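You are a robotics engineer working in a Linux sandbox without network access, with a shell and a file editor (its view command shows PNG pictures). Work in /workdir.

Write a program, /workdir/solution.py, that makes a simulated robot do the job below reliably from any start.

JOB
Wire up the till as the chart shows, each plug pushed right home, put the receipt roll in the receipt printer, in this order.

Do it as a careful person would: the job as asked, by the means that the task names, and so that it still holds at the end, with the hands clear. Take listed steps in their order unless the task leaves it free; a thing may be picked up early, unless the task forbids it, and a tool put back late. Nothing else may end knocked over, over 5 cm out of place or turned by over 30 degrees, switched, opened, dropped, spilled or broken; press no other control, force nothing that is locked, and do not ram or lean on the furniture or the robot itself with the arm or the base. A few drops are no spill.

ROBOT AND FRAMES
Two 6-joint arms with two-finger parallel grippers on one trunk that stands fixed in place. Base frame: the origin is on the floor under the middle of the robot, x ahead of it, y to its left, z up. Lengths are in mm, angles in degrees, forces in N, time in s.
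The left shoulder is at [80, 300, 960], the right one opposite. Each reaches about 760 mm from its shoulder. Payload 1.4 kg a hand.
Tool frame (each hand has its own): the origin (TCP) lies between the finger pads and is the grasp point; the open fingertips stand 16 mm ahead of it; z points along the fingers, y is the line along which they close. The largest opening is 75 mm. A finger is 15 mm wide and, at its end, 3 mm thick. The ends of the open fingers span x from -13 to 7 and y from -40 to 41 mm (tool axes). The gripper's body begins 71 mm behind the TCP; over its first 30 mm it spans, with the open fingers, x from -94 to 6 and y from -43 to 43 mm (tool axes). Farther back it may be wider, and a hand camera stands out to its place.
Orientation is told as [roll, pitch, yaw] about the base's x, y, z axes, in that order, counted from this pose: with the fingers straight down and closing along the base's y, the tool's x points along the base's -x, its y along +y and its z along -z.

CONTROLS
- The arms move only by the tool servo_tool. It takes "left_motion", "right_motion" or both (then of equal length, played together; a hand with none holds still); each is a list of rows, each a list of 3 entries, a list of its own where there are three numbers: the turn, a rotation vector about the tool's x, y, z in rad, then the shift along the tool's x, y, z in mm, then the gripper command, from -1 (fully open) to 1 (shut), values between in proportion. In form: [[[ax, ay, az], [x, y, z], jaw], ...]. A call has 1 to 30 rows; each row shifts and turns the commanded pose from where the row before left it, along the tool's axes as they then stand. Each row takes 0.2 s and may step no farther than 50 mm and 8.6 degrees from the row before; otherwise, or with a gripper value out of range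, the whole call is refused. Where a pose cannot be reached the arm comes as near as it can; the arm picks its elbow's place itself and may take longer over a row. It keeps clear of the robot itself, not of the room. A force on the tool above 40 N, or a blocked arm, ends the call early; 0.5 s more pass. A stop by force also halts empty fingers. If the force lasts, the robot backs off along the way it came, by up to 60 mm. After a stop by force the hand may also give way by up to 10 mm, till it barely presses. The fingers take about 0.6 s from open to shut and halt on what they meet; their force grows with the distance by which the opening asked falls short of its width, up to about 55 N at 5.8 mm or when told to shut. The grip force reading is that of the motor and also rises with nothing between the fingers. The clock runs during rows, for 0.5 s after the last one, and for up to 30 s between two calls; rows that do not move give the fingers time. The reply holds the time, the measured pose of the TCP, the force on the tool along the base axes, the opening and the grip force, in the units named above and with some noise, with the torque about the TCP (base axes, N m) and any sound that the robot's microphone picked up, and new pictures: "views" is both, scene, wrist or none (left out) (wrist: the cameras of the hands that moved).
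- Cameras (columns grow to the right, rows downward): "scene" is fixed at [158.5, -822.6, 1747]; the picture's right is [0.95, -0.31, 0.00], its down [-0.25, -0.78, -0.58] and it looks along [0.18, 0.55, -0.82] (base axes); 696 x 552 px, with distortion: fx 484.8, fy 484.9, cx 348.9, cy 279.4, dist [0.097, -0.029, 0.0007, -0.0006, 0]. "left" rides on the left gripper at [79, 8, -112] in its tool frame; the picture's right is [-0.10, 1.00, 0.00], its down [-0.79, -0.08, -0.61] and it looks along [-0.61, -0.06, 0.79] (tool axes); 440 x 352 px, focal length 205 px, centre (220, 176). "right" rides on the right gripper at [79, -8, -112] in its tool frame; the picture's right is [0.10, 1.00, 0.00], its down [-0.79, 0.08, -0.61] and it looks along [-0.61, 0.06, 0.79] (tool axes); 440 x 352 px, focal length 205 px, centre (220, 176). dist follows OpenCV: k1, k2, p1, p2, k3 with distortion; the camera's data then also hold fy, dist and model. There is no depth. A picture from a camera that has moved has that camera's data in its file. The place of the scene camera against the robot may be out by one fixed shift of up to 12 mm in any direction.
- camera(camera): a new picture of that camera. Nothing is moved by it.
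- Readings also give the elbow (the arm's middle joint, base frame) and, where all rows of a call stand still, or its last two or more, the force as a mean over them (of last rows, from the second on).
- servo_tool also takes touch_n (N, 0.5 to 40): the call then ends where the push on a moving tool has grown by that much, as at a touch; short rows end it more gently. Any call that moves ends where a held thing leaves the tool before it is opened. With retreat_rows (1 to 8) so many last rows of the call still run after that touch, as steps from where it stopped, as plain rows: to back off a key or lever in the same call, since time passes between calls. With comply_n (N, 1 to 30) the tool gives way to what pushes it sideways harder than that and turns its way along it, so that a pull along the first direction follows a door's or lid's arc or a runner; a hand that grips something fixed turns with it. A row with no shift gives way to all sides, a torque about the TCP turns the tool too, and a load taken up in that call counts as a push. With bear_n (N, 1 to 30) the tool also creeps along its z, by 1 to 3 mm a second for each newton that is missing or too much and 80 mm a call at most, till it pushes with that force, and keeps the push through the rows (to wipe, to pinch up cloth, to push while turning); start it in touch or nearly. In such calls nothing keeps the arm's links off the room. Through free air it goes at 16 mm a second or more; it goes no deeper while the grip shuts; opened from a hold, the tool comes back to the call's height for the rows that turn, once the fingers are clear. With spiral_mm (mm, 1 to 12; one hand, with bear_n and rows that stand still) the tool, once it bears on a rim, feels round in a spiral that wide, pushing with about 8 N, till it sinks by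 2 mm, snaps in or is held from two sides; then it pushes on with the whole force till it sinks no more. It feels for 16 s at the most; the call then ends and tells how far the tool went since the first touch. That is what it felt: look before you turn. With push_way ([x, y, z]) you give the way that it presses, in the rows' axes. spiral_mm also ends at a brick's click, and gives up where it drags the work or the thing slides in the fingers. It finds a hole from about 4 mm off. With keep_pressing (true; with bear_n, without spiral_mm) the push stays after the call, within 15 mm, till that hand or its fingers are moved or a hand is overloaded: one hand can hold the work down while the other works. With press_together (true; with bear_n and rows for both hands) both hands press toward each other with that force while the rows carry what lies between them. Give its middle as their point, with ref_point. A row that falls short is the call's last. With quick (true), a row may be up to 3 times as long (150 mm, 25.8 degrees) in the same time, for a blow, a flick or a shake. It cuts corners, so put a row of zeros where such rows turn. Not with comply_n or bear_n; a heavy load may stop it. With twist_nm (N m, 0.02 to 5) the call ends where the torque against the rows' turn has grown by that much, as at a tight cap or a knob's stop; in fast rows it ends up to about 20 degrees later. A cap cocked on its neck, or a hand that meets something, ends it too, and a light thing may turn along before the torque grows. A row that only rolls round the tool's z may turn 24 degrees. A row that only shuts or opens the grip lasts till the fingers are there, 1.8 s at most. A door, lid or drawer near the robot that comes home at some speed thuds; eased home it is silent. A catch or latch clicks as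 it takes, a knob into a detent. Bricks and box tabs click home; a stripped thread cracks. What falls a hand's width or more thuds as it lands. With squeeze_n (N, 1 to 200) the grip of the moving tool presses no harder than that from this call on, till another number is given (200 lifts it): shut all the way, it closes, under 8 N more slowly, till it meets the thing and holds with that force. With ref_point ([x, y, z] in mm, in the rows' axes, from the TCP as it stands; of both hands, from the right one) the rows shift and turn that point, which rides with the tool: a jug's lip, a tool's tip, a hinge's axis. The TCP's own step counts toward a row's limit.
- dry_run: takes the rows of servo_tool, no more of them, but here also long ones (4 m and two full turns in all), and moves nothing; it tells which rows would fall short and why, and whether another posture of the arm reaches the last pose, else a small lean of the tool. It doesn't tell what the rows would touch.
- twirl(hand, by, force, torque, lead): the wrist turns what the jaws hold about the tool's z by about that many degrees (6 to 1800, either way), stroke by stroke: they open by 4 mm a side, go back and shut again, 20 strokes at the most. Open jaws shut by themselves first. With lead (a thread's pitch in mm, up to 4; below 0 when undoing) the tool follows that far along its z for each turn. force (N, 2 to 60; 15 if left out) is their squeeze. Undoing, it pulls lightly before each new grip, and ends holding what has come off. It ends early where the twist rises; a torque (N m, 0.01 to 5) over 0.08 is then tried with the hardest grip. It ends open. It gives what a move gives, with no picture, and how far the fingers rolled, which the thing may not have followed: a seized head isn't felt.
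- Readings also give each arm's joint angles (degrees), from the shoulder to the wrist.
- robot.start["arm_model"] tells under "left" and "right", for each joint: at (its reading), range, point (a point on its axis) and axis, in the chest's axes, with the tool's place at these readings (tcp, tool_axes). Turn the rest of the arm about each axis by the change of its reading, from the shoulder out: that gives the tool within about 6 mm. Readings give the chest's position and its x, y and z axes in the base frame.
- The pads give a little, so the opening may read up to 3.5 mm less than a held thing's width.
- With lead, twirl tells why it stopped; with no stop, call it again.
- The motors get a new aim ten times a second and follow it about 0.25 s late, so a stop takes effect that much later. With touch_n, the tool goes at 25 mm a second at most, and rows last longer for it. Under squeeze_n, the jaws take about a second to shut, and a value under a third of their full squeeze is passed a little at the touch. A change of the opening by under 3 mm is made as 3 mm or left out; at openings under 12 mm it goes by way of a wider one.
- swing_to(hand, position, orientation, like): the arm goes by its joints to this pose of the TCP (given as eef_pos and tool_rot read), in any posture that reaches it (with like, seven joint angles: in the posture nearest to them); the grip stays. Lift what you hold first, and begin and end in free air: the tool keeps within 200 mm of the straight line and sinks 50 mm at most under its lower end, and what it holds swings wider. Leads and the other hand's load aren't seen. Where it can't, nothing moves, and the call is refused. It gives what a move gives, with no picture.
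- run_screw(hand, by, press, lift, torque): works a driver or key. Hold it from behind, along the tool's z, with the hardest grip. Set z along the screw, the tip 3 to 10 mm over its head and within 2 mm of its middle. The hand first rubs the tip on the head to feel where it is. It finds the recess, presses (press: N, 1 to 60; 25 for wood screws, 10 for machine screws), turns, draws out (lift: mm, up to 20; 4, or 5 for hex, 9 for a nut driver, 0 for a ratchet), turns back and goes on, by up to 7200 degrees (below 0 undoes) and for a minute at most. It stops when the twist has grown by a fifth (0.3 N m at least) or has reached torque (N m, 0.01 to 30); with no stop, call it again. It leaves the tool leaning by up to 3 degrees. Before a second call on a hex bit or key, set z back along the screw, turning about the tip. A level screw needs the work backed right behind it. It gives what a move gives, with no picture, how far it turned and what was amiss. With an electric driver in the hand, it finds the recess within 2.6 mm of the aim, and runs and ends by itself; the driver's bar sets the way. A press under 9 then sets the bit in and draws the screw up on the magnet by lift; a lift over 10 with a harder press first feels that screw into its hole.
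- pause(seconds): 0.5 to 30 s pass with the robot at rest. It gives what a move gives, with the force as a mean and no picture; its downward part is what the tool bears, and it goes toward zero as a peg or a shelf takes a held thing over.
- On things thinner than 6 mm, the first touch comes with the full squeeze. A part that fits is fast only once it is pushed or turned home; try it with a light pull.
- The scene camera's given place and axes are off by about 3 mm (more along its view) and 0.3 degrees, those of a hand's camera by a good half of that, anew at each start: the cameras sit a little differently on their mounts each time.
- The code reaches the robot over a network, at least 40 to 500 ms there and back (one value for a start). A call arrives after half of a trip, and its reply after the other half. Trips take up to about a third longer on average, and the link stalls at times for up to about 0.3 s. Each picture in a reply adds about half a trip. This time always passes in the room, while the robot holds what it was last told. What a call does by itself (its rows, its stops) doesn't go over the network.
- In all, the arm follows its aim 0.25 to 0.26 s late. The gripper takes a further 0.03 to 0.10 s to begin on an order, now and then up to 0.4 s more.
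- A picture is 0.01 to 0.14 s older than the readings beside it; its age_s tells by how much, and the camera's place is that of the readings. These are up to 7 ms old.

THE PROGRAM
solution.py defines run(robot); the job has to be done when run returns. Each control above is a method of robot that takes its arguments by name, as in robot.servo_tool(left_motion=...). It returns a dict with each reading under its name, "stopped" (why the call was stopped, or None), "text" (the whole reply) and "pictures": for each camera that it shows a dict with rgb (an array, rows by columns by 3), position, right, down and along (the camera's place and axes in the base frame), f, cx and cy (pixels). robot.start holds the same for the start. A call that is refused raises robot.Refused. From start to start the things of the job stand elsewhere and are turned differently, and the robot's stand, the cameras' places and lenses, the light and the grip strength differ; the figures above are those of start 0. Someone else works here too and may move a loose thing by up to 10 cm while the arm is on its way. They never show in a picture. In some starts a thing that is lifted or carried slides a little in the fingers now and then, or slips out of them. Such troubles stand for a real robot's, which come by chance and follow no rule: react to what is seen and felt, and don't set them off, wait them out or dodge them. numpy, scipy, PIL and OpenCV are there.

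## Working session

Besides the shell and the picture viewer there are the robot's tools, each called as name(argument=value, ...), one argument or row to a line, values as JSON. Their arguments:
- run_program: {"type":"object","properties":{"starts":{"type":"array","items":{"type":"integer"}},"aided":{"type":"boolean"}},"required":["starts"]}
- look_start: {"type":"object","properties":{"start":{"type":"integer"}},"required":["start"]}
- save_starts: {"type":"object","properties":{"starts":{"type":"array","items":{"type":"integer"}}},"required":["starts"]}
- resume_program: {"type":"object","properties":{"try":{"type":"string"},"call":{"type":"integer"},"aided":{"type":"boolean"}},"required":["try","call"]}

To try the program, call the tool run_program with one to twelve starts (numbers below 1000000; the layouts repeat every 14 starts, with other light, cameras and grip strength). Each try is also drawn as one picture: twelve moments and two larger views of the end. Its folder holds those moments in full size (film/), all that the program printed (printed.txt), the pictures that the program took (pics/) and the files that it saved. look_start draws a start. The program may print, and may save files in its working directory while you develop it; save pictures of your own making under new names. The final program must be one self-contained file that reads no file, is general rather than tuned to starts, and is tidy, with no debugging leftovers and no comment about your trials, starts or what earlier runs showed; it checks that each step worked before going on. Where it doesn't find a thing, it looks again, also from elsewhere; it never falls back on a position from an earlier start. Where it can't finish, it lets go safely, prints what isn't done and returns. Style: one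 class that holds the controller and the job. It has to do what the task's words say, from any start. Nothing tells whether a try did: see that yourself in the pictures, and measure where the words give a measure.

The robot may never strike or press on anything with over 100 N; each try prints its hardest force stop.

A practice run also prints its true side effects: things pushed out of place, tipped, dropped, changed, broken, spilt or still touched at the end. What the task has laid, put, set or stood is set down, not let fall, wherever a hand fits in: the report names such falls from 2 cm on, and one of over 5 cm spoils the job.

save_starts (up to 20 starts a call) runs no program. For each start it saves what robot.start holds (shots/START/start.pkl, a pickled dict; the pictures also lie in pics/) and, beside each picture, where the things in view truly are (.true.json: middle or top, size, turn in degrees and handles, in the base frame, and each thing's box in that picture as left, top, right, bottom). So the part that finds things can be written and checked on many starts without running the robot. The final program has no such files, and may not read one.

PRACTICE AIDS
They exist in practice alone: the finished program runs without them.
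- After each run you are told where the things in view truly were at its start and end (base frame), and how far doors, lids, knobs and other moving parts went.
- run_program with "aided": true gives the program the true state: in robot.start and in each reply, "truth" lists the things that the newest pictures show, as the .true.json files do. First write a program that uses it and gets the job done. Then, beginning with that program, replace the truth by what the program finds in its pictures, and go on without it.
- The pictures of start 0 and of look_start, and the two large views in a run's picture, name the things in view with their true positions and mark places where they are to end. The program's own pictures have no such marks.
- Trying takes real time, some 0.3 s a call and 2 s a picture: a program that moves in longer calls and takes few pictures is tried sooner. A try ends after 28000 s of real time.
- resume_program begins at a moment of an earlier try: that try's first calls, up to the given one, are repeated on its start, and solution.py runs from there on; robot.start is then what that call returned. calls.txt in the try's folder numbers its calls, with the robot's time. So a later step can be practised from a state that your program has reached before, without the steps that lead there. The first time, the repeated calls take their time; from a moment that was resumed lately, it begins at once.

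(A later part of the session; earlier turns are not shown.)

View /workdir/pics/z.png

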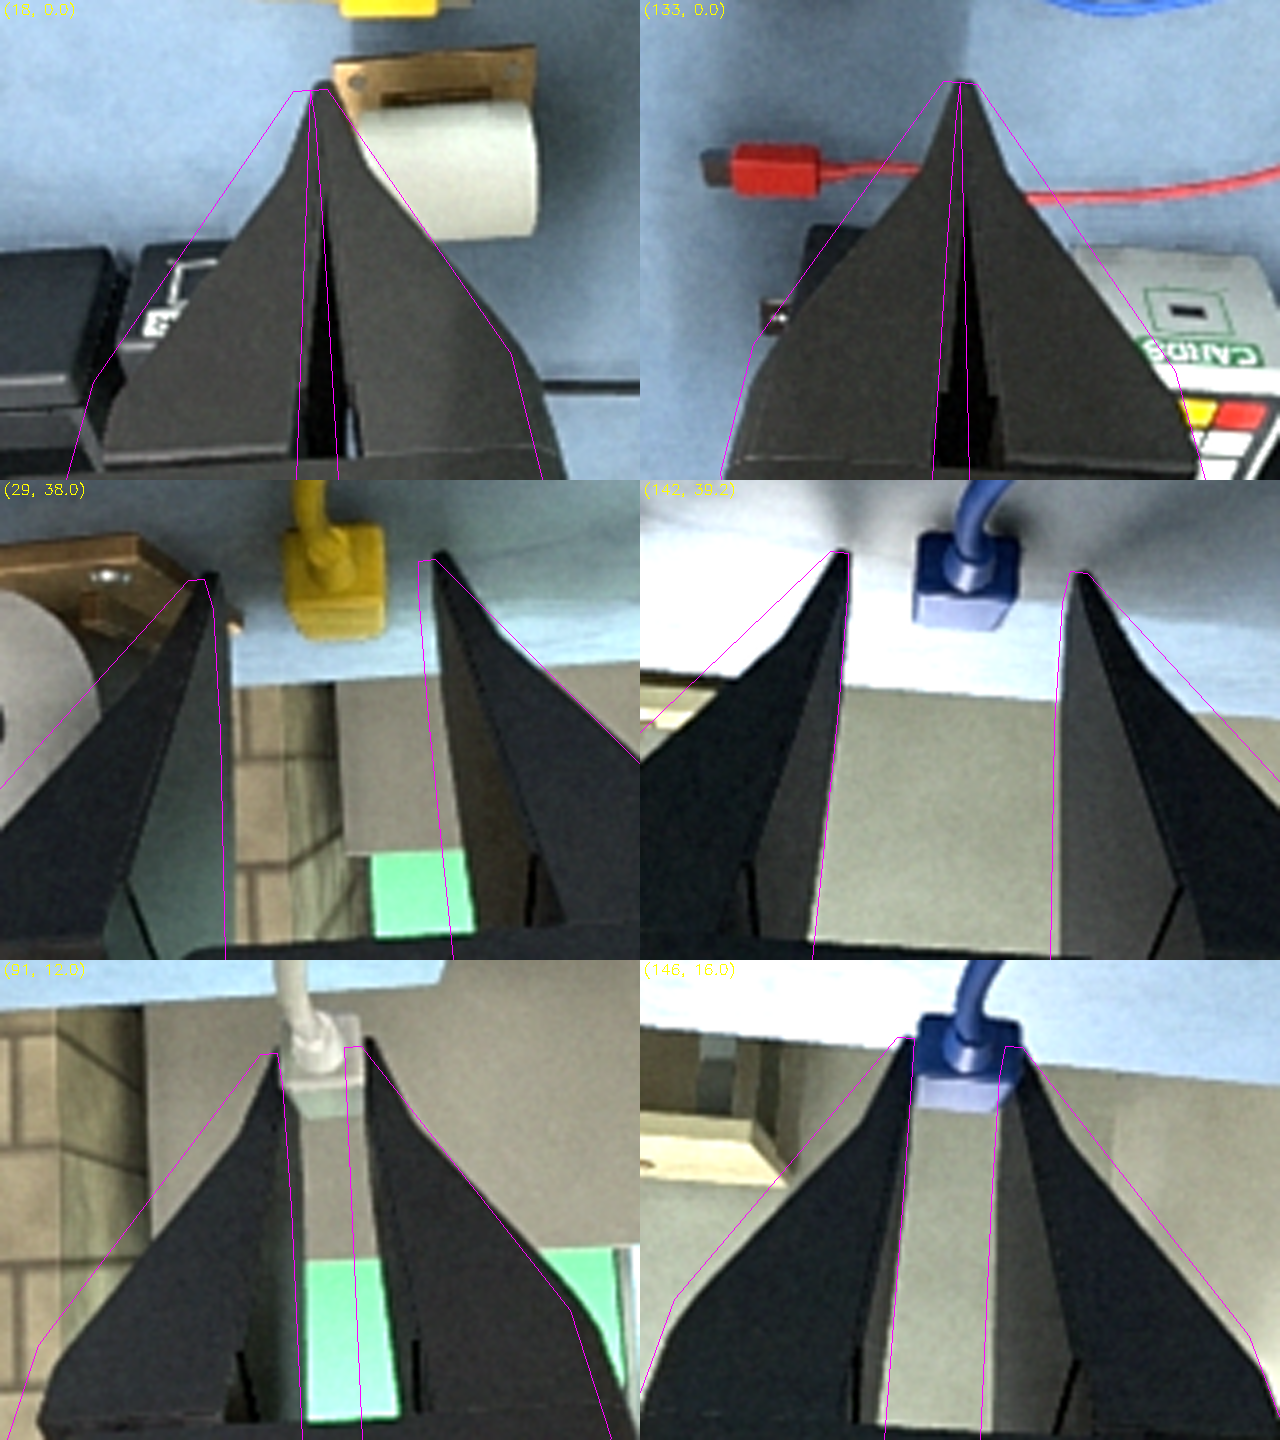

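```bash
cd /workdir && ls -la . src dev && cat build.sh && cat src/a_model.py
```

```text
.:
total 92
drwxr-xr-x  9 agent agent  4096 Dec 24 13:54 .
drwxr-xr-x 22 root  root   4096 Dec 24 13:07 ..
drwxr-xr-x  2 agent agent  4096 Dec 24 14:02 __pycache__
-rwxr-xr-x  1 agent agent   306 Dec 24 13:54 build.sh
drwxr-xr-x  2 agent agent  4096 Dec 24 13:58 dev
drwxr-xr-x  2 agent agent  4096 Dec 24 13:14 pics
drwxr-xr-x 11 agent agent  4096 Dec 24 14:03 runs
drwxr-xr-x 36 agent agent  4096 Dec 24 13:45 shots
-rw-r--r--  1 agent agent 49122 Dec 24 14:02 solution.py
drwxr-xr-x  2 agent agent  4096 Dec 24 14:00 src
drwxr-xr-x  3 agent agent  4096 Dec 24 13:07 start0

dev:
total 552
drwxr-xr-x 2 agent agent   4096 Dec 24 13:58 .
drwxr-xr-x 9 agent agent   4096 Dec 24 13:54 ..
-rw-r--r-- 1 agent agent 259719 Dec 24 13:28 D.pkl
-rw-r--r-- 1 agent agent    516 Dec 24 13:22 avg.py
-rw-r--r-- 1 agent agent 148740 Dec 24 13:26 ba.pkl
-rw-r--r-- 1 agent agent   1730 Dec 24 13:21 ba0.py
-rw-r--r-- 1 agent agent   2422 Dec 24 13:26 ba1.py
-rw-r--r-- 1 agent agent   1755 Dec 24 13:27 base.py
-rw-r--r-- 1 agent agent   1444 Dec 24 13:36 boxes.py
-rw-r--r-- 1 agent agent   2913 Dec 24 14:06 common.py
-rw-r--r-- 1 agent agent   1725 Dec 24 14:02 dbg.py
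-rw-r--r-- 1 agent agent   6905 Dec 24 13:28 direct.py
-rw-r--r-- 1 agent agent   3415 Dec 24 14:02 exp.py
-rw-r--r-- 1 agent agent   1084 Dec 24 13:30 ff.py
-rw-r--r-- 1 agent agent    616 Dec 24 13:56 gaps.py
-rw-r--r-- 1 agent agent    714 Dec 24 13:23 gm.py
-rw-r--r-- 1 agent agent   2688 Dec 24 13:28 kfit.py
-rw-r--r-- 1 agent agent   1792 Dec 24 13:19 kin.py
-rw-r--r-- 1 agent agent  43982 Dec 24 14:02 main.py
-rw-r--r-- 1 agent agent   4576 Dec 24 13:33 plug0.py
-rw-r--r-- 1 agent agent   1816 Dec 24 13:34 plug1.py
-rw-r--r-- 1 agent agent   1046 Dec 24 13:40 stiff.py
-rw-r--r-- 1 agent agent    743 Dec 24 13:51 t1.py
-rw-r--r-- 1 agent agent   1044 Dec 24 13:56 t2.py
-rw-r--r-- 1 agent agent   1721 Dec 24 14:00 t3.py
-rw-r--r-- 1 agent agent    742 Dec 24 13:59 t4.py
-rw-r--r-- 1 agent agent   3893 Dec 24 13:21 track0.py

src:
total 64
drwxr-xr-x 2 agent agent  4096 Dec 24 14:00 .
drwxr-xr-x 9 agent agent  4096 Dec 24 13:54 ..
-rw-r--r-- 1 agent agent  7651 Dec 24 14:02 a_model.py
-rw-r--r-- 1 agent agent  4747 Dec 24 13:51 b_scene.py
-rw-r--r-- 1 agent agent  7897 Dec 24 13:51 c_marks.py
-rw-r--r-- 1 agent agent 10132 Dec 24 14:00 d_plugs.py
-rw-r--r-- 1 agent agent 13280 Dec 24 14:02 e_core.py
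-rw-r--r-- 1 agent agent   275 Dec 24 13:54 f_job.py
#!/bin/bash
# build.sh [extra dev file]: src/*.py -> dev/main.py ; solution.py = main + dbg + extra ; "final" = main only
cd /workdir; cat src/*.py > dev/main.py
if [ "$1" = final ]; then cp dev/main.py solution.py; else cat dev/main.py dev/dbg.py dev/$1 > solution.py; fi
python -m py_compile solution.py
"""Wire up the till as its chart shows, then put the receipt roll in the printer.

Lengths are in mm. Poses are 4 x 4 matrices, given in the till's frame unless named otherwise:
its origin is on the table under the till's POWER socket, x points into the devices, y to the
left and z up. A plug's own x points along its nose, from the middle of its body.
"""
from types import SimpleNamespace

import cv2
import numpy as np
from scipy.linalg import block_diag
from scipy.spatial.transform import Rotation
from scipy.special import ndtr

# ---------------------------------------------------------------- what the things are like

TABLE_HEIGHT = 740.0
LIGHT, DARK = (170, 175, 175), (42, 43, 47)
PAINT = {"white": (225, 225, 220), "yellow": (225, 185, 25), "red": (185, 40, 40),
         "green": (35, 130, 60), "blue": (38, 88, 195)}
HOLE = {"white": (5.5, 5.5), "yellow": (12.8, 8.8), "red": (12.8, 8.8), "green": (13, 5.4), "blue": (13, 5.4)}

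# The chart joins the two sockets of each colour. Name: colour, place, shade of the face.
SOCKETS = {
    "till POWER": ("white", np.array([0, -0.4, 101.5]), LIGHT),
    "till PRINTER": ("yellow", np.array([0, -50.2, 101.5]), LIGHT),
    "till DRAWER": ("red", np.array([0, -100, 101.5]), LIGHT),
    "till CARDS": ("green", np.array([0, -149.8, 101.5]), LIGHT),
    "till SCANNER": ("blue", np.array([0, -199.6, 101.5]), LIGHT),
    "power supply": ("white", np.array([0, 235, 28.4]), DARK),
    "receipt printer": ("yellow", np.array([0, 130, 38.4]), DARK),
    "cash drawer": ("red", np.array([0, -160, 38.4]), DARK),
    "card reader": ("green", np.array([0, -305, 38.4]), LIGHT),
    "scanner": ("blue", np.array([0, -415, 38.4]), DARK),
}

# Outer boxes of the bolted-down devices: low corner, high corner, shade.
DEVICES = {
    "power supply": ((0, 200, 0), (110, 270, 58), DARK),
    "receipt printer": ((0, 72, 0), (160, 188, 70), DARK),
    "cash drawer": ((0, -240, 0), (330, 40, 80), DARK),
    "till": ((0, -235, 80), (135, 35, 146), LIGHT),
    "card reader": ((0, -342, 0), (125, -266, 68), LIGHT),
    "scanner": ((0, -458, 0), (90, -372, 150), DARK),
}
BACKGROUND = [((200, -240, 0), (500, 500, 450)), ((-300, 490, -740), (500, 600, 900))]

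# A plug's body: length, width, height and edge radius; then the length of its nose.
PLUG = {"white": (30, 13, 13, 1.2, 10), "yellow": (28, 16, 14, 2.0, 13), "red": (28, 16, 14, 2.0, 13),
        "green": (30, 17, 11, 1.5, 9), "blue": (30, 17, 11, 1.5, 9)}
LEAD_LENGTH = 300.0
ROLL_RADIUS, ROLL_WIDTH = 23.5, 57.0

# ---------------------------------------------------------------- what the hand is like

# Corners of a finger in the tool frame, with y counted outward from its inner face.
FINGER = np.array([(7.5, 0, 14.5), (0, 0, 16.3), (-17, 0, 1), (-45, 0, -40), (-58, 0, -70), (14, 0, -70),
                   (7.5, 3, 14.5), (0, 3, 16.3), (14, 22, -70), (14, 22, -55), (-58, 22, -70)], float)
PAD = np.array([2.0, 0.0, 8.0])  # the middle of the patch with which the fingertips hold a plug
GRIPPER_ROW = 236  # a hand camera's picture shows only the gripper from this row on
FULL_OPENING = 75.0

# How far off these may be: the till's first guessed pose; then, for each arm, its joints' zeros,
# its stand and its camera's mount. What is left of a joint's error drifts with posture, or is play.
ERROR_SPREAD = np.array([25, 25, 1.5, 0.1, 0.1, 5] + 2 * ([3] * 6 + [1.5] * 3 + [1.5] * 3 + [0.25] * 3))
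DRIFT, PLAY = 0.25, 0.12

# ---------------------------------------------------------------- geometry

FINGERS_DOWN = np.diag([-1.0, 1.0, -1.0])


def frame(position=(0, 0, 0), axes=np.eye(3)):
    pose = np.eye(4)
    pose[:3, :3], pose[:3, 3] = axes, position
    return pose


def inverse(pose):
    return frame(-pose[:3, 3] @ pose[:3, :3], pose[:3, :3].T)


def carry(pose, points):
    return np.asarray(points) @ pose[:3, :3].T + pose[:3, 3]


def shifted(pose, shift):
    return frame(pose[:3, 3] + shift, pose[:3, :3])


def turn(vector):
    """The rotation matrix of a rotation vector in radians."""
    return cv2.Rodrigues(np.array(vector, float))[0]


def turn_vector(axes):
    return Rotation.from_matrix(axes).as_rotvec()


def euler(roll=0.0, pitch=0.0, yaw=0.0):
    return Rotation.from_euler("xyz", [roll, pitch, yaw], degrees=True).as_matrix()


def heading(pose):
    return np.degrees(np.arctan2(pose[1, 0], pose[0, 0]))


def nudged(pose, step):
    """The pose shifted by step[:3] and turned about its origin by step[3:] degrees."""
    return frame(pose[:3, 3] + step[:3], turn(np.radians(step[3:])) @ pose[:3, :3])


def difference(goal, pose):
    """The step that nudges pose onto goal."""
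    return np.r_[goal[:3, 3] - pose[:3, 3], np.degrees(turn_vector(goal[:3, :3] @ pose[:3, :3].T))]


def between(start, goal, shift, angle):
    """Evenly spaced poses after start up to goal, at most shift mm and angle degrees apart."""
    step = difference(goal, start)
    count = max(1, int(np.ceil(max(np.linalg.norm(step[:3]) / shift, np.linalg.norm(step[3:]) / angle))))
    return [nudged(start, step * (i + 1) / count) for i in range(count)]


def lattice(*axes):
    return np.stack(np.meshgrid(*axes, indexing="ij"), -1).astype(float)


def box_distance(points, low, high):
    """Signed distance of the points from a box."""
    outside = np.maximum(np.subtract(low, points), np.subtract(points, high))
    return np.linalg.norm(np.maximum(outside, 0), axis=-1) + np.minimum(outside.max(-1), 0)


def forward(arm, joints):
    """Tool pose in the base frame at these joint angles, and its change with each angle (per degree)."""
    axes, shift, hinges, points = np.eye(3), np.zeros(3), [], []
    for axis, point, angle in zip(arm.axes, arm.points, np.radians(joints - arm.zero)):
        hinges.append(axes @ axis)
        points.append(axes @ point + shift)
        step = turn(axis * angle)
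        shift, axes = shift + axes @ (point - step @ point), axes @ step
    pose = frame(shift, axes) @ arm.tool
    return pose, np.vstack([np.radians(np.cross(hinges, pose[:3, 3] - np.array(points))).T, np.transpose(hinges)])


def solve_joints(arm, goal, joints, spare=6):
    """Joint angles near the given ones for a tool pose in the base frame, and the miss that remains."""
    scale = np.array([1, 1, 1, 3, 3, 3.0])
    for _ in range(25):
        pose, jacobian = forward(arm, joints)
        miss, jacobian = difference(goal, pose) * scale, jacobian * scale[:, None]
        if np.abs(miss).max() < 0.003:
            break
        step = np.linalg.solve(jacobian.T @ jacobian + 0.01 * np.eye(6), jacobian.T @ miss)
        joints = np.clip(joints + step * min(1, 25 / np.abs(step).max()), arm.limits[0] + spare, arm.limits[1] - spare)
    return joints, np.linalg.norm(miss)


def hand_axes(yaw=0.0, tilt=0.0, lean=0.0):
    """The hand's axes with its fingers tilted forward, then leant to the left, then turned."""
    return euler(lean, 0, yaw) @ euler(pitch=-tilt) @ FINGERS_DOWN


def hand_balls(opening):
    """Centres and radii of balls that outline the hand, with its wrist and its camera, in the tool frame."""
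    share = np.linspace(0, 1, 5)[:, None]
    finger = np.vstack([FINGER[a] + share * (FINGER[b] - FINGER[a])
                        for a, b in ((2, 3), (3, 4), (0, 5), (6, 9), (7, 10), (1, 2), (8, 10))]) + [0, opening / 2, 0]
    body = lattice(np.linspace(-94, 10, 6), np.linspace(-46, 46, 5), [-71, -101]).reshape(-1, 3)
    points = np.vstack([finger, finger * [1, -1, 1], body])
    round_parts = [(-43, 0, -130, 36), (-43, 0, -170, 45), (-43, 0, -235, 48), (82, 0, -116, 26), (40, 0, -114, 10)]
    return np.vstack([np.c_[points, np.zeros(len(points))], round_parts])
```

```bash
cd /workdir && cat src/b_scene.py src/c_marks.py
```

```text
# ---------------------------------------------------------------- pictures
# A view is a picture with its camera's pose and a mask of the pixels that are free of the robot.


def make_view(picture):
    axes = np.column_stack([picture["right"], picture["down"], picture["along"]])
    return SimpleNamespace(
        image=picture["rgb"].astype(np.float32), free=np.ones(picture["rgb"].shape[:2], np.float32),
        pose=frame(picture["position"], Rotation.from_matrix(axes).as_matrix()),
        focal=np.array([picture["f"], picture.get("fy", picture["f"])], float),
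        centre=np.array([picture["cx"], picture["cy"]]) - 0.5, distortion=picture.get("dist", (0, 0))[:2])


def project(view, points, camera=None):
    """The pixels at which points appear, for the view's own camera pose unless another is given."""
    local = carry(inverse(view.pose if camera is None else camera), points)
    plane = local[..., :2] / np.maximum(local[..., 2:], 1)
    square = np.minimum((plane ** 2).sum(-1, keepdims=True), 2)
    return plane * (1 + view.distortion[0] * square + view.distortion[1] * square ** 2) * view.focal + view.centre


def sample(image, pixels):
    pixels = np.clip(pixels, -9, 9999).astype(np.float32)
    return cv2.remap(image, pixels[..., 0], pixels[..., 1], cv2.INTER_LINEAR)


def blurred(image, sigma):
    return cv2.GaussianBlur(image.astype(np.float32), (0, 0), sigma)


def cover(mask, pixels, margin):
    """Clear the mask over the convex hull of these pixels."""
    hull = cv2.convexHull(np.clip(pixels, -3000, 3000).round().astype(np.int32))
    cv2.fillConvexPoly(mask, hull, 0)
    cv2.polylines(mask, [hull], True, 0, 2 * margin + 1)


def hidden(points, eye, boxes):
    """Which points have one of the boxes between them and the eye."""
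    way = eye - points
    way = np.where(np.abs(way) < 1e-6, 1e-6, way)
    result = np.zeros(points.shape[:-1], bool)
    for low, high, *_ in boxes:
        a, b = (low - points) / way, (high - points) / way
        enter, leave = np.minimum(a, b).max(-1), np.maximum(a, b).min(-1)
        result |= (enter < leave) & (leave > 1e-3) & (enter < 1)
    return result


def rough_places(views):
    """Likely poses of the till in the base frame, best first, from the pattern of dark, light and table."""
    table = lattice([-150, -90, -45, -14, 20, 60, 110], np.r_[-560:440:30], [0]).reshape(-1, 3)
    points = [table[np.min([box_distance(table, *box[:2]) for box in DEVICES.values()], 0) > 8]]
    looks = [(0.2, 1.0)] * len(points[0])
    for low, high, shade in DEVICES.values():
        for axis, place in ((2, high[2] + 1), (0, low[0] - 1), (1, low[1] - 1), (1, high[1] + 1)):
            spans = [np.linspace(a + 12, b - 12, max(2, int((b - a) / 32))) for a, b in zip(low, high)]
            spans[0] = spans[0][spans[0] < 170]
            spans[axis] = [place]
            points.append(lattice(*spans).reshape(-1, 3))
            looks += [(1.0 if shade == LIGHT else -1.0, 0.0)] * len(points[-1])
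    points, looks = np.vstack(points), np.float32(looks)
    logs = [np.log(blurred(view.image, 2) + 8) for view in views]
    features = [np.dstack([log.mean(2), np.clip(log[..., 2] - log[..., 0], -0.05, 0.5), view.free])
                for log, view in zip(logs, views)]

    def match(view, feature, origins, axes):
        shown = ~hidden(points, (view.pose[:3, 3] - origins.mean(0)) @ axes, DEVICES.values())
        seen = sample(feature, project(view, origins[:, None] + points[shown] @ axes.T))
        weight = (seen[..., 2] > 0.99) + np.float32(1e-6)
        total, score = weight.sum(1), 0
        for channel in range(2):
            a, b = (v - ((v * weight).sum(1) / total)[:, None] for v in (seen[..., channel], looks[shown, channel]))
            score += (a * b * weight).sum(1) / np.sqrt((a * a * weight).sum(1) * (b * b * weight).sum(1) + 1e-6)
        return score * np.minimum(total / 150, 1)

    def best(xs, ys, yaws):
        origins = lattice(xs, ys, [TABLE_HEIGHT]).reshape(-1, 3)
        scores = [sum(match(*pair, origins, euler(yaw=yaw)) for pair in zip(views, features)) for yaw in yaws]
        return sorted(((s.max(), *origins[s.argmax(), :2], yaw) for s, yaw in zip(scores, yaws)), reverse=True)

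    rough = [place for y in range(-500, 600, 200)
             for place in best(np.r_[250:750:25], np.r_[y - 100:y + 100:25], np.r_[-60:61:5])]
    places = []
    for _, x, y, yaw in sorted(rough, reverse=True):
        if len(places) < 4 and all(np.hypot(x - p[1], y - p[2]) + 8 * abs(yaw - p[3]) > 120 for p in places):
            places.append(best(x + np.r_[-25:26:5], y + np.r_[-25:26:5], yaw + np.r_[-5:6])[0])
    return [frame((x, y, TABLE_HEIGHT), euler(yaw=yaw)) for _, x, y, yaw in sorted(places, reverse=True)]


# ---------------------------------------------------------------- the camera's pose from the sockets' marks


def draw_mark(name, y, z, blur):
    """The look of a socket with its painted frame and label at these places on its face."""
    colour, _, shade = SOCKETS[name]

    def patch(width, height, up=0.0):
        return ((ndtr((y + width / 2) / blur[0]) - ndtr((y - width / 2) / blur[0]))
                * (ndtr((z - up + height / 2) / blur[1]) - ndtr((z - up - height / 2) / blur[1])))[..., None]

    ink = (25, 25, 25) if colour in ("white", "yellow") else (230, 230, 230)
    face, paint, ink, rim, hole = (np.array([shade, PAINT[colour], ink, (105,) * 3, (22,) * 3]) / 255) ** 2.2
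    width, height = HOLE[colour]
    light = (face + (patch(30.85, 23.75) - patch(28.35, 21.25) + patch(45.75, 11.95, 20.5)) * (paint - face)
             + patch(41, 7, 20.5) * 0.3 * (ink - paint)
             + patch(width + 1.5, height + 1.5) * (rim - face) + patch(width, height) * (hole - rim))
    return np.maximum(light, 1e-4) ** (1 / 2.2)


def footprint(view, camera, place):
    """How far a pixel reaches along y and z on the devices' faces at this place."""
    if carry(inverse(camera), place)[2] < 50 or camera[0, 3] > -30:
        return np.full(2, np.inf)
    pixels = project(view, place + np.array([(0, 0, 0), (0, 1, 0), (0, 0, 1)]), camera)
    return np.linalg.norm(np.linalg.pinv((pixels[1:] - pixels[0]).T), axis=1)


def spot_mark(view, name, reach):
    """The pixel of a socket, sought within reach mm of where it should be, or None."""
    place = SOCKETS[name][1]
    size = footprint(view, view.pose, place)
    if size.max() > 3.5:
        return None
    points = lattice([0], np.r_[-24 - reach:25 + reach], np.r_[-15 - reach:29 + reach])[0]
    pixels = project(view, place + points)
    free = (sample(view.free, pixels) > 0.99).astype(np.float32)
    if free.mean() < 0.15:
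        return None
    inner = points[reach:-reach, reach:-reach]
    mark = blurred(draw_mark(name, inner[..., 1], inner[..., 2], 0.8 * size), 1.2)
    image, ones = blurred(sample(view.image, pixels), 1.2) / 255, np.ones(mark.shape[:2], np.float32)

    def total(a, b):
        return cv2.matchTemplate(a * free, np.ascontiguousarray(b), cv2.TM_CCORR)

    count = np.maximum(total(1, ones), 1)
    both = seen = drawn = 0
    for a, b in zip(cv2.split(image), cv2.split(mark)):
        sum_a, sum_b = total(a, ones), total(1, b)
        both += total(a, b) - sum_a * sum_b / count
        seen += total(a * a, ones) - sum_a ** 2 / count
        drawn += total(1, b * b) - sum_b ** 2 / count
    score = both / np.sqrt(np.maximum(seen * drawn, 1e-3)) * (count > 0.6 * ones.size)
    i, j = np.unravel_index(score.argmax(), score.shape)
    if score[i, j] < 0.7 or min(i, j) == 0 or max(i, j) == 2 * reach:
        return None
    return project(view, place + [0, i - reach, j - reach])


def pose_from_spots(view, spots, prior, trust):
    """The camera pose that puts most of the spotted sockets on their pixels, and how many those are."""
    places, pixels = np.array([SOCKETS[name][1] for name in spots]), np.array(list(spots.values()))

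    def fit(chosen):
        camera = prior
        for _ in range(3):
            now = project(view, places[chosen], camera).ravel()
            slope = np.transpose([project(view, places[chosen], nudged(camera, e / 100)).ravel() - now
                                  for e in np.eye(6)]) * 100
            pull = slope.T @ (pixels[chosen].ravel() - now) - trust @ difference(camera, prior)
            camera = nudged(camera, np.linalg.solve(slope.T @ slope + trust, pull))
        step = difference(camera, prior)
        miss = np.linalg.norm(project(view, places, camera) - pixels, axis=1)
        return np.minimum(miss ** 2, 25).sum() + step @ trust @ step, camera, np.flatnonzero(miss < 5)

    pairs = [[i, j] for i in range(len(places)) for j in range(max(0, i - 2), i + 1)]
    agreeing = min(map(fit, pairs), key=lambda result: result[0])[2]
    return (fit(agreeing)[1] if len(agreeing) else prior), len(agreeing)


def compare_mark(view, image, name, blur):
    """Normal equations for the camera step that lays a drawn mark on the picture, or None if it is not seen."""
    place, (eye, axes) = SOCKETS[name][1], (view.pose[:3, 3], view.pose[:3, :3])
    size = footprint(view, view.pose, place)
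    if size.max() > 3:
        return None
    corners = project(view, place + lattice([0], [-25, 25], [-15, 29]).reshape(-1, 3))
    low, high = (np.clip(c, 0, image.shape[1::-1]).astype(int) for c in (corners.min(0), corners.max(0) + 2))
    rows, columns = (index.ravel() for index in np.mgrid[low[1]:high[1], low[0]:high[0]])
    rays = np.c_[(np.c_[columns, rows] - view.centre) / view.focal, np.ones(len(rows))] @ axes.T
    rays *= -eye[0] / np.maximum(rays[:, :1], 1e-6)
    _, y, z = (eye + rays - place).T
    used = (abs(y) < np.where(z < 12, 19, 24.5)) & (z > -14.5) & (z < 28.5) & (view.free[rows, columns] > 0)
    if used.sum() < 0.2 * 1850 / size.prod():
        return None
    rays, y, z, seen = rays[used], y[used], z[used], image[rows[used], columns[used]]
    mark, along_y, along_z = (draw_mark(name, y + a, z + b, size * blur) for a, b in ((0, 0), (0.05, 0), (0, 0.05)))
    plain = (abs(y) > 21) | (abs(z - 20.5) > 4.5)
    weight = start = np.where(plain, 1, 0.05)
    for _ in range(3):
        error, gain = np.empty_like(mark), np.empty(3)
        for c in range(3):
            terms = np.c_[mark[:, c], np.ones(len(y)), mark[:, c] * y / 25, mark[:, c] * z / 25]
            normal = (terms.T * weight) @ terms + np.diag([1e-9, 0.002, 1e-9, 1e-9]) * len(y)
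            lighting = np.linalg.solve(normal, (terms.T * weight) @ seen[:, c])
            error[:, c], gain[c] = seen[:, c] - terms @ lighting, lighting[0]
        length = np.linalg.norm(error, axis=1)
        scale = max(2.5 * np.median(length[plain]), 6)
        weight = start / (1 + (length / scale) ** 2) ** 2
    spread = weight @ ((seen - np.average(seen, 0, weight)) ** 2).sum(1)
    if weight @ length ** 2 > 0.5 * spread or gain.min() <= 0:
        return None
    slide = np.eye(3)[1:] - rays[:, 1:, None] / rays[:, :1, None] * np.eye(3)[0]
    slide = np.concatenate([slide, np.radians(np.cross(rays[:, None], slide))], 2)
    slope = (np.stack([along_y - mark, along_z - mark], 2) / 0.05 * gain[:, None] @ slide).reshape(-1, 6)
    weighted = slope.T * np.repeat(weight, 3) / (2 * scale) ** 2
    return weighted @ slope, weighted @ error.ravel()


def track(view, covariance):
    """Correct view.pose by the sockets in sight; gives how many they are, the pose measured and its covariance."""
    prior, trust = view.pose, np.linalg.inv(covariance)
    spread = np.sqrt(np.diag(covariance))
    doubt = spread[:3].max() + 4.5 * spread[3:].max()
    for reach in ([60] if doubt > 12 else []) + ([14] if doubt > 1.2 else []):
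        spots = {name: pixel for name in SOCKETS if (pixel := spot_mark(view, name, reach)) is not None}
        if spots:
            view.pose, _ = pose_from_spots(view, spots, prior, trust)
    for blur in (2, 1.2, 0.8, 0.8):
        image = blurred(view.image, np.sqrt(blur ** 2 - 0.63))
        marks = [mark for name in SOCKETS if (mark := compare_mark(view, image, name, blur)) is not None]
        if not marks:
            break
        normal, pull = (sum(parts) for parts in zip(*marks))
        noise = np.linalg.inv(normal + 1e-3 * np.diag(np.diag(trust)))
        measured = nudged(view.pose, noise @ pull)
        view.pose = nudged(view.pose, np.linalg.solve(normal + trust, pull - trust @ difference(view.pose, prior)))
    step = difference(view.pose, prior)
    if len(marks) < (4 if doubt > 12 else 2 if doubt > 5 else 1) or step @ trust @ step > 100:
        view.pose = prior
        return 0, None, None
    return len(marks), measured, noise + np.diag([0.1] * 3 + [0.03] * 3) ** 2
```

```bash
cd /workdir && cat src/d_plugs.py
```

```text
# ---------------------------------------------------------------- plugs and the roll in pictures

# How each paint differs from the table in log(red / green) and log(blue / green).
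HUE = {"white": (0.145, -0.16), "yellow": (0.43, -2.0), "red": (1.7, -0.22),
       "green": (-0.95, -0.95), "blue": (-0.55, 0.55)}
# Weights of red, green and blue that make a plug stand out from the table, the fingers and the devices.
TINT = {"yellow": (0.3, 0.7, -1), "red": (1, -0.9, -0.1), "green": (-0.6, 1, -0.5), "blue": (-1, -0.6, 1)}
TABLE_GRID = lattice(np.r_[-270:70:1.5], np.r_[-700:500:1.5], [7])[:, :, 0]


def plug_corners(colour):
    length, width, height, _, nose = PLUG[colour]
    ends = [-length / 2 - 6, length / 2 + nose]
    return lattice(ends, [-width / 2, width / 2], [-height / 2, height / 2]).reshape(-1, 3)


def grid_cells(points):
    """The points as pixels of a map over TABLE_GRID."""
    return (points[..., 1::-1] - TABLE_GRID[0, 0, 1::-1]) / 1.5


def in_sight(view, points):
    shown = (sample(view.free, project(view, points)) > 0.99) & (carry(inverse(view.pose), points)[..., 2] > 60)
    boxes = [(np.subtract(low, 3), np.add(high, 3)) for low, high, _ in DEVICES.values()]
    shown[shown] = ~hidden(points[shown], view.pose[:3, 3], boxes)
    return shown


def hues(view):
    log = np.log(blurred(view.image, 0.7) + 4)
    return log[..., ::2] - log[..., 1:2]


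def table_hue(view):
    """The table's hue in this view, or None if it shows too little of it from above."""
    points = TABLE_GRID[40:160:5, 70:-40:5]
    way = view.pose[:3, 3] - points
    seen = sample(hues(view), project(view, points))[in_sight(view, points) & (way[..., 2] > np.hypot(*way.T[:2]).T)]
    return np.median(seen, 0) if len(seen) > 500 else None


def paint_in(view, colour):
    """How much each pixel looks like this paint, from 0 to 1."""
    hue, way = hues(view) - view.table, np.array(HUE[colour])
    if colour == "white":
        level = cv2.medianBlur(view.image[..., 0].astype(np.uint8), 101) + 4.0
        paint = (np.clip(2.2 - 12 * np.linalg.norm(hue - way, axis=2), 0, 1)
                 * np.clip(3 * blurred(view.image[..., 0], 0.7) / level - 2.6, 0, 1))
    else:
        along, across = hue @ way / (way @ way), hue @ [way[1], -way[0]] / (way @ way)
        paint = np.clip(4 * along - 1, 0, 1) * np.clip(4 - 7 * abs(across) / np.maximum(along, 0.1), 0, 1)
    return (paint * view.free).astype(np.float32)


def plug_blobs(paint, colour):
    """Rough poses of the plugs in a map of one paint over TABLE_GRID."""
    _, width, height, _, _ = PLUG[colour]
    thick = blurred(paint, 2.7)
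    peaks = (thick == cv2.dilate(thick, np.ones((15, 15)))) & (thick > 0.55)
    parts = [(lattice(np.r_[-12:13:4], [-4, 0, 4], [0]), 1.0), (lattice([-19, -22, -25], [0], [0]), 0.4),
             (lattice(np.r_[-24:25:8], [-width / 2 - 7, width / 2 + 7], [0]), -1.0),
             (lattice([-23, 23], [-6, 6], [0]), -0.4), (lattice([23, 29, 33], [0], [0]), -0.3)]
    points = np.vstack([part.reshape(-1, 3) for part, _ in parts])
    weights = np.concatenate([np.full(part[..., 0].size, weight / part[..., 0].size) for part, weight in parts])
    yaws = np.r_[0:360:10]
    turned = np.array([points @ euler(yaw=yaw).T for yaw in yaws])
    found = []
    for peak in TABLE_GRID[peaks][np.argsort(-thick[peaks])[:10]]:
        centres = (peak + lattice(np.r_[-8:9:2], np.r_[-8:9:2], [0])).reshape(-1, 3)
        cells = grid_cells(centres[:, None, None] + turned).reshape(-1, len(points), 2)
        scores = (sample(paint, cells) @ weights).reshape(len(centres), -1)
        i, j = np.unravel_index(scores.argmax(), scores.shape)
        if scores[i, j] > 0.6 and all(np.linalg.norm(centres[i] - pose[:3, 3]) > 12 for pose in found):
            found.append(frame((*centres[i, :2], height / 2), euler(yaw=yaws[j])))
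    return found


def shape_of(thing):
    """The corners of a plug's or the roll's core, the radius that rounds them, and the balls of a plug's sleeve."""
    if thing == "roll":
        rim = np.array([euler(pitch=angle)[0] * (ROLL_RADIUS - 0.5) for angle in range(0, 360, 15)])
        return np.vstack([rim + [0, side * (ROLL_WIDTH / 2 - 0.5), 0] for side in (1, -1)]), 0.5, np.zeros((0, 4))
    length, width, height, radius, _ = PLUG[thing]
    corners = lattice(*[[-1, 1]] * 3).reshape(-1, 3) * (np.array([length, width, height]) / 2 - radius)
    return corners, radius, np.linspace((-length / 2, 0, 0, 4), (-length / 2 - 12, 0, 0, 3), 9)


def outline_of(view, pose, thing):
    """Points of a thing's core, the picture's directions from them to its outline, and how far out that lies."""
    corners, radius, sleeve = shape_of(thing)
    pixels = project(view, carry(pose, corners)).astype(np.float32)
    hull = cv2.convexHull(pixels, returnPoints=False).ravel()
    scale = view.focal[0] / max(carry(inverse(view.pose), pose[:3, 3])[2], 30)
    balls, outline = project(view, carry(pose, sleeve[:, :3])), []

    def square_to(way):
        return np.array([way[1], -way[0]]) / max(np.linalg.norm(way), 1e-6)

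    for a, b in zip(hull, np.roll(hull, -1)):
        out = square_to(pixels[b] - pixels[a])
        out *= np.sign(out @ (pixels[a] - pixels.mean(0)))
        count = int(np.linalg.norm(pixels[b] - pixels[a]) / 1.5)
        for share in (np.arange(count) + 0.5) / max(count, 1):
            edge = pixels[a] + share * (pixels[b] - pixels[a]) + out * radius * scale
            if (np.linalg.norm(edge - balls, axis=1) > sleeve[:, 3] * scale + 1.5).all():
                outline.append([*(corners[a] + share * (corners[b] - corners[a])), *out, radius])
    for (*point, girth), pixel in zip(sleeve[1:-1], balls[1:-1]):
        for out in np.outer((1, -1), square_to(balls[-1] - balls[0])):
            if cv2.pointPolygonTest(pixels[hull], tuple(pixel + out * girth * scale), True) < -2 - radius * scale:
                outline.append([*point, *out, girth])
    points, outs, radii = np.split(np.reshape(outline, (-1, 6)), [3, 5], axis=1)
    return points, outs, radii[:, 0]


def signal_of(view, thing):
    """A grey picture in which this thing is bright, and what lies around it is near or under zero."""
    if thing == "roll":
        return blurred(paint_in(view, "white") * 100, 1)
    weights = TINT.get(thing, (1, 0, -np.exp(view.table[0] - view.table[1])))
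    return blurred(view.image @ weights, 0.6)


def fit_outline(view, guess, thing, spread, reaches=(5, 3, 2, 1.5)):
    """Lay a thing's outline on the picture; gives its pose and the share of the outline that fits.

    spread tells how far off the guess may be along and about the thing's own axes."""
    signal = signal_of(view, thing)
    step, trust, share = np.zeros(6), np.diag(np.array(spread, float) ** -2), 0.0

    def posed(change):
        return guess @ nudged(np.eye(4), change)

    def outline(change):
        placed = carry(posed(change), points)
        depth = np.maximum(carry(inverse(view.pose), placed)[:, 2], 30)
        return project(view, placed) + outs * (radii * view.focal[0] / depth)[:, None]

    for reach in reaches:
        points, outs, radii = outline_of(view, posed(step), thing)
        if len(points) < 12:
            return guess, 0.0
        lines = outline(step)[:, None] + np.arange(-reach - 2.5, reach + 2.51, 0.5)[:, None] * outs[:, None]
        profile, each = sample(signal, lines), np.arange(len(points))
        fall = profile[:, 2:-6] - profile[:, 6:-2]
        edginess = fall * np.clip(1 - np.maximum(profile[:, 8:], 0) / np.maximum(profile[:, :-8], 1), 0, 1)
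        at = edginess[:, 1:-1].argmax(1) + 1
        for _ in range(2):
            at = np.clip(at + np.argmax([fall[each, at + k] for k in (-1, 0, 1)], 0) - 1, 1, fall.shape[1] - 2)
        a, b, c = (fall[each, at + k] for k in (-1, 0, 1))
        exact = np.clip(0.5 * (a - c) / np.minimum(a - 2 * b + c, -1e-6), -1, 1)
        edges = lines[each, at + 4] + outs * 0.5 * exact[:, None]
        found = ((sample(view.free, lines).min(1) > 0.5)
                 & (edginess[each, at] > max(3, 0.25 * np.percentile(edginess.max(1), 70))))
        for _ in range(4):
            miss = ((edges - outline(step)) * outs).sum(1)
            slope = np.transpose([((edges - outline(step + e / 100)) * outs).sum(1) - miss for e in np.eye(6)]) * 100
            weighted = slope.T * found / (1 + (miss / (0.3 * reach)) ** 2) / 0.8 ** 2
            step = step - np.linalg.solve(weighted @ slope + trust, weighted @ miss + trust @ step)
        share = np.mean(found & (abs(miss) < 0.67 * reach))
    return posed(step), share


def spot_roll(view):
    """The roll on the table or on its cradle, as (how well seen, pose), or None."""
    points = TABLE_GRID[::2, ::2] + [0, 0, 20]
    paint = blurred(sample(paint_in(view, "white"), project(view, points)) * in_sight(view, points), 4)
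    if paint.max() < 0.6:
        return None
    place, found = points.reshape(-1, 3)[paint.argmax()], []
    for axes in [euler(yaw=yaw) for yaw in range(0, 180, 30)] + [euler(roll=90)]:
        spread = np.r_[abs(axes.T) @ (12, 12, 2.5), abs(axes.T) @ (0.5, 0.5, 15)]
        found.append(fit_outline(view, frame(place, axes), "roll", spread, (12, 7, 4, 2.5))[::-1])
    best = max(found, key=lambda result: result[0])
    return best if best[0] > 0.45 else None


def read_table(view):
    """What a view shows on the table: where it is in sight, the map of each paint, the plugs and the roll."""
    pixels, shown, roll = project(view, TABLE_GRID), in_sight(view, TABLE_GRID), spot_roll(view)
    if roll:
        mask = np.ones_like(view.free)
        cover(mask, project(view, carry(roll[1], shape_of("roll")[0])), 4)
        shown &= sample(mask, pixels) > 0.99
    paints, plugs = {colour: sample(paint_in(view, colour), pixels) * shown for colour in PAINT}, []
    for colour, paint in paints.items():
        for guess in plug_blobs(paint, colour):
            pose, share = fit_outline(view, guess, colour, (5, 5, 1.5, 1, 1, 10))
            if share > 0.5:
                plugs.append((share, colour, pose))
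    return SimpleNamespace(shown=shown, paints=paints, plugs=plugs, roll=roll)
```

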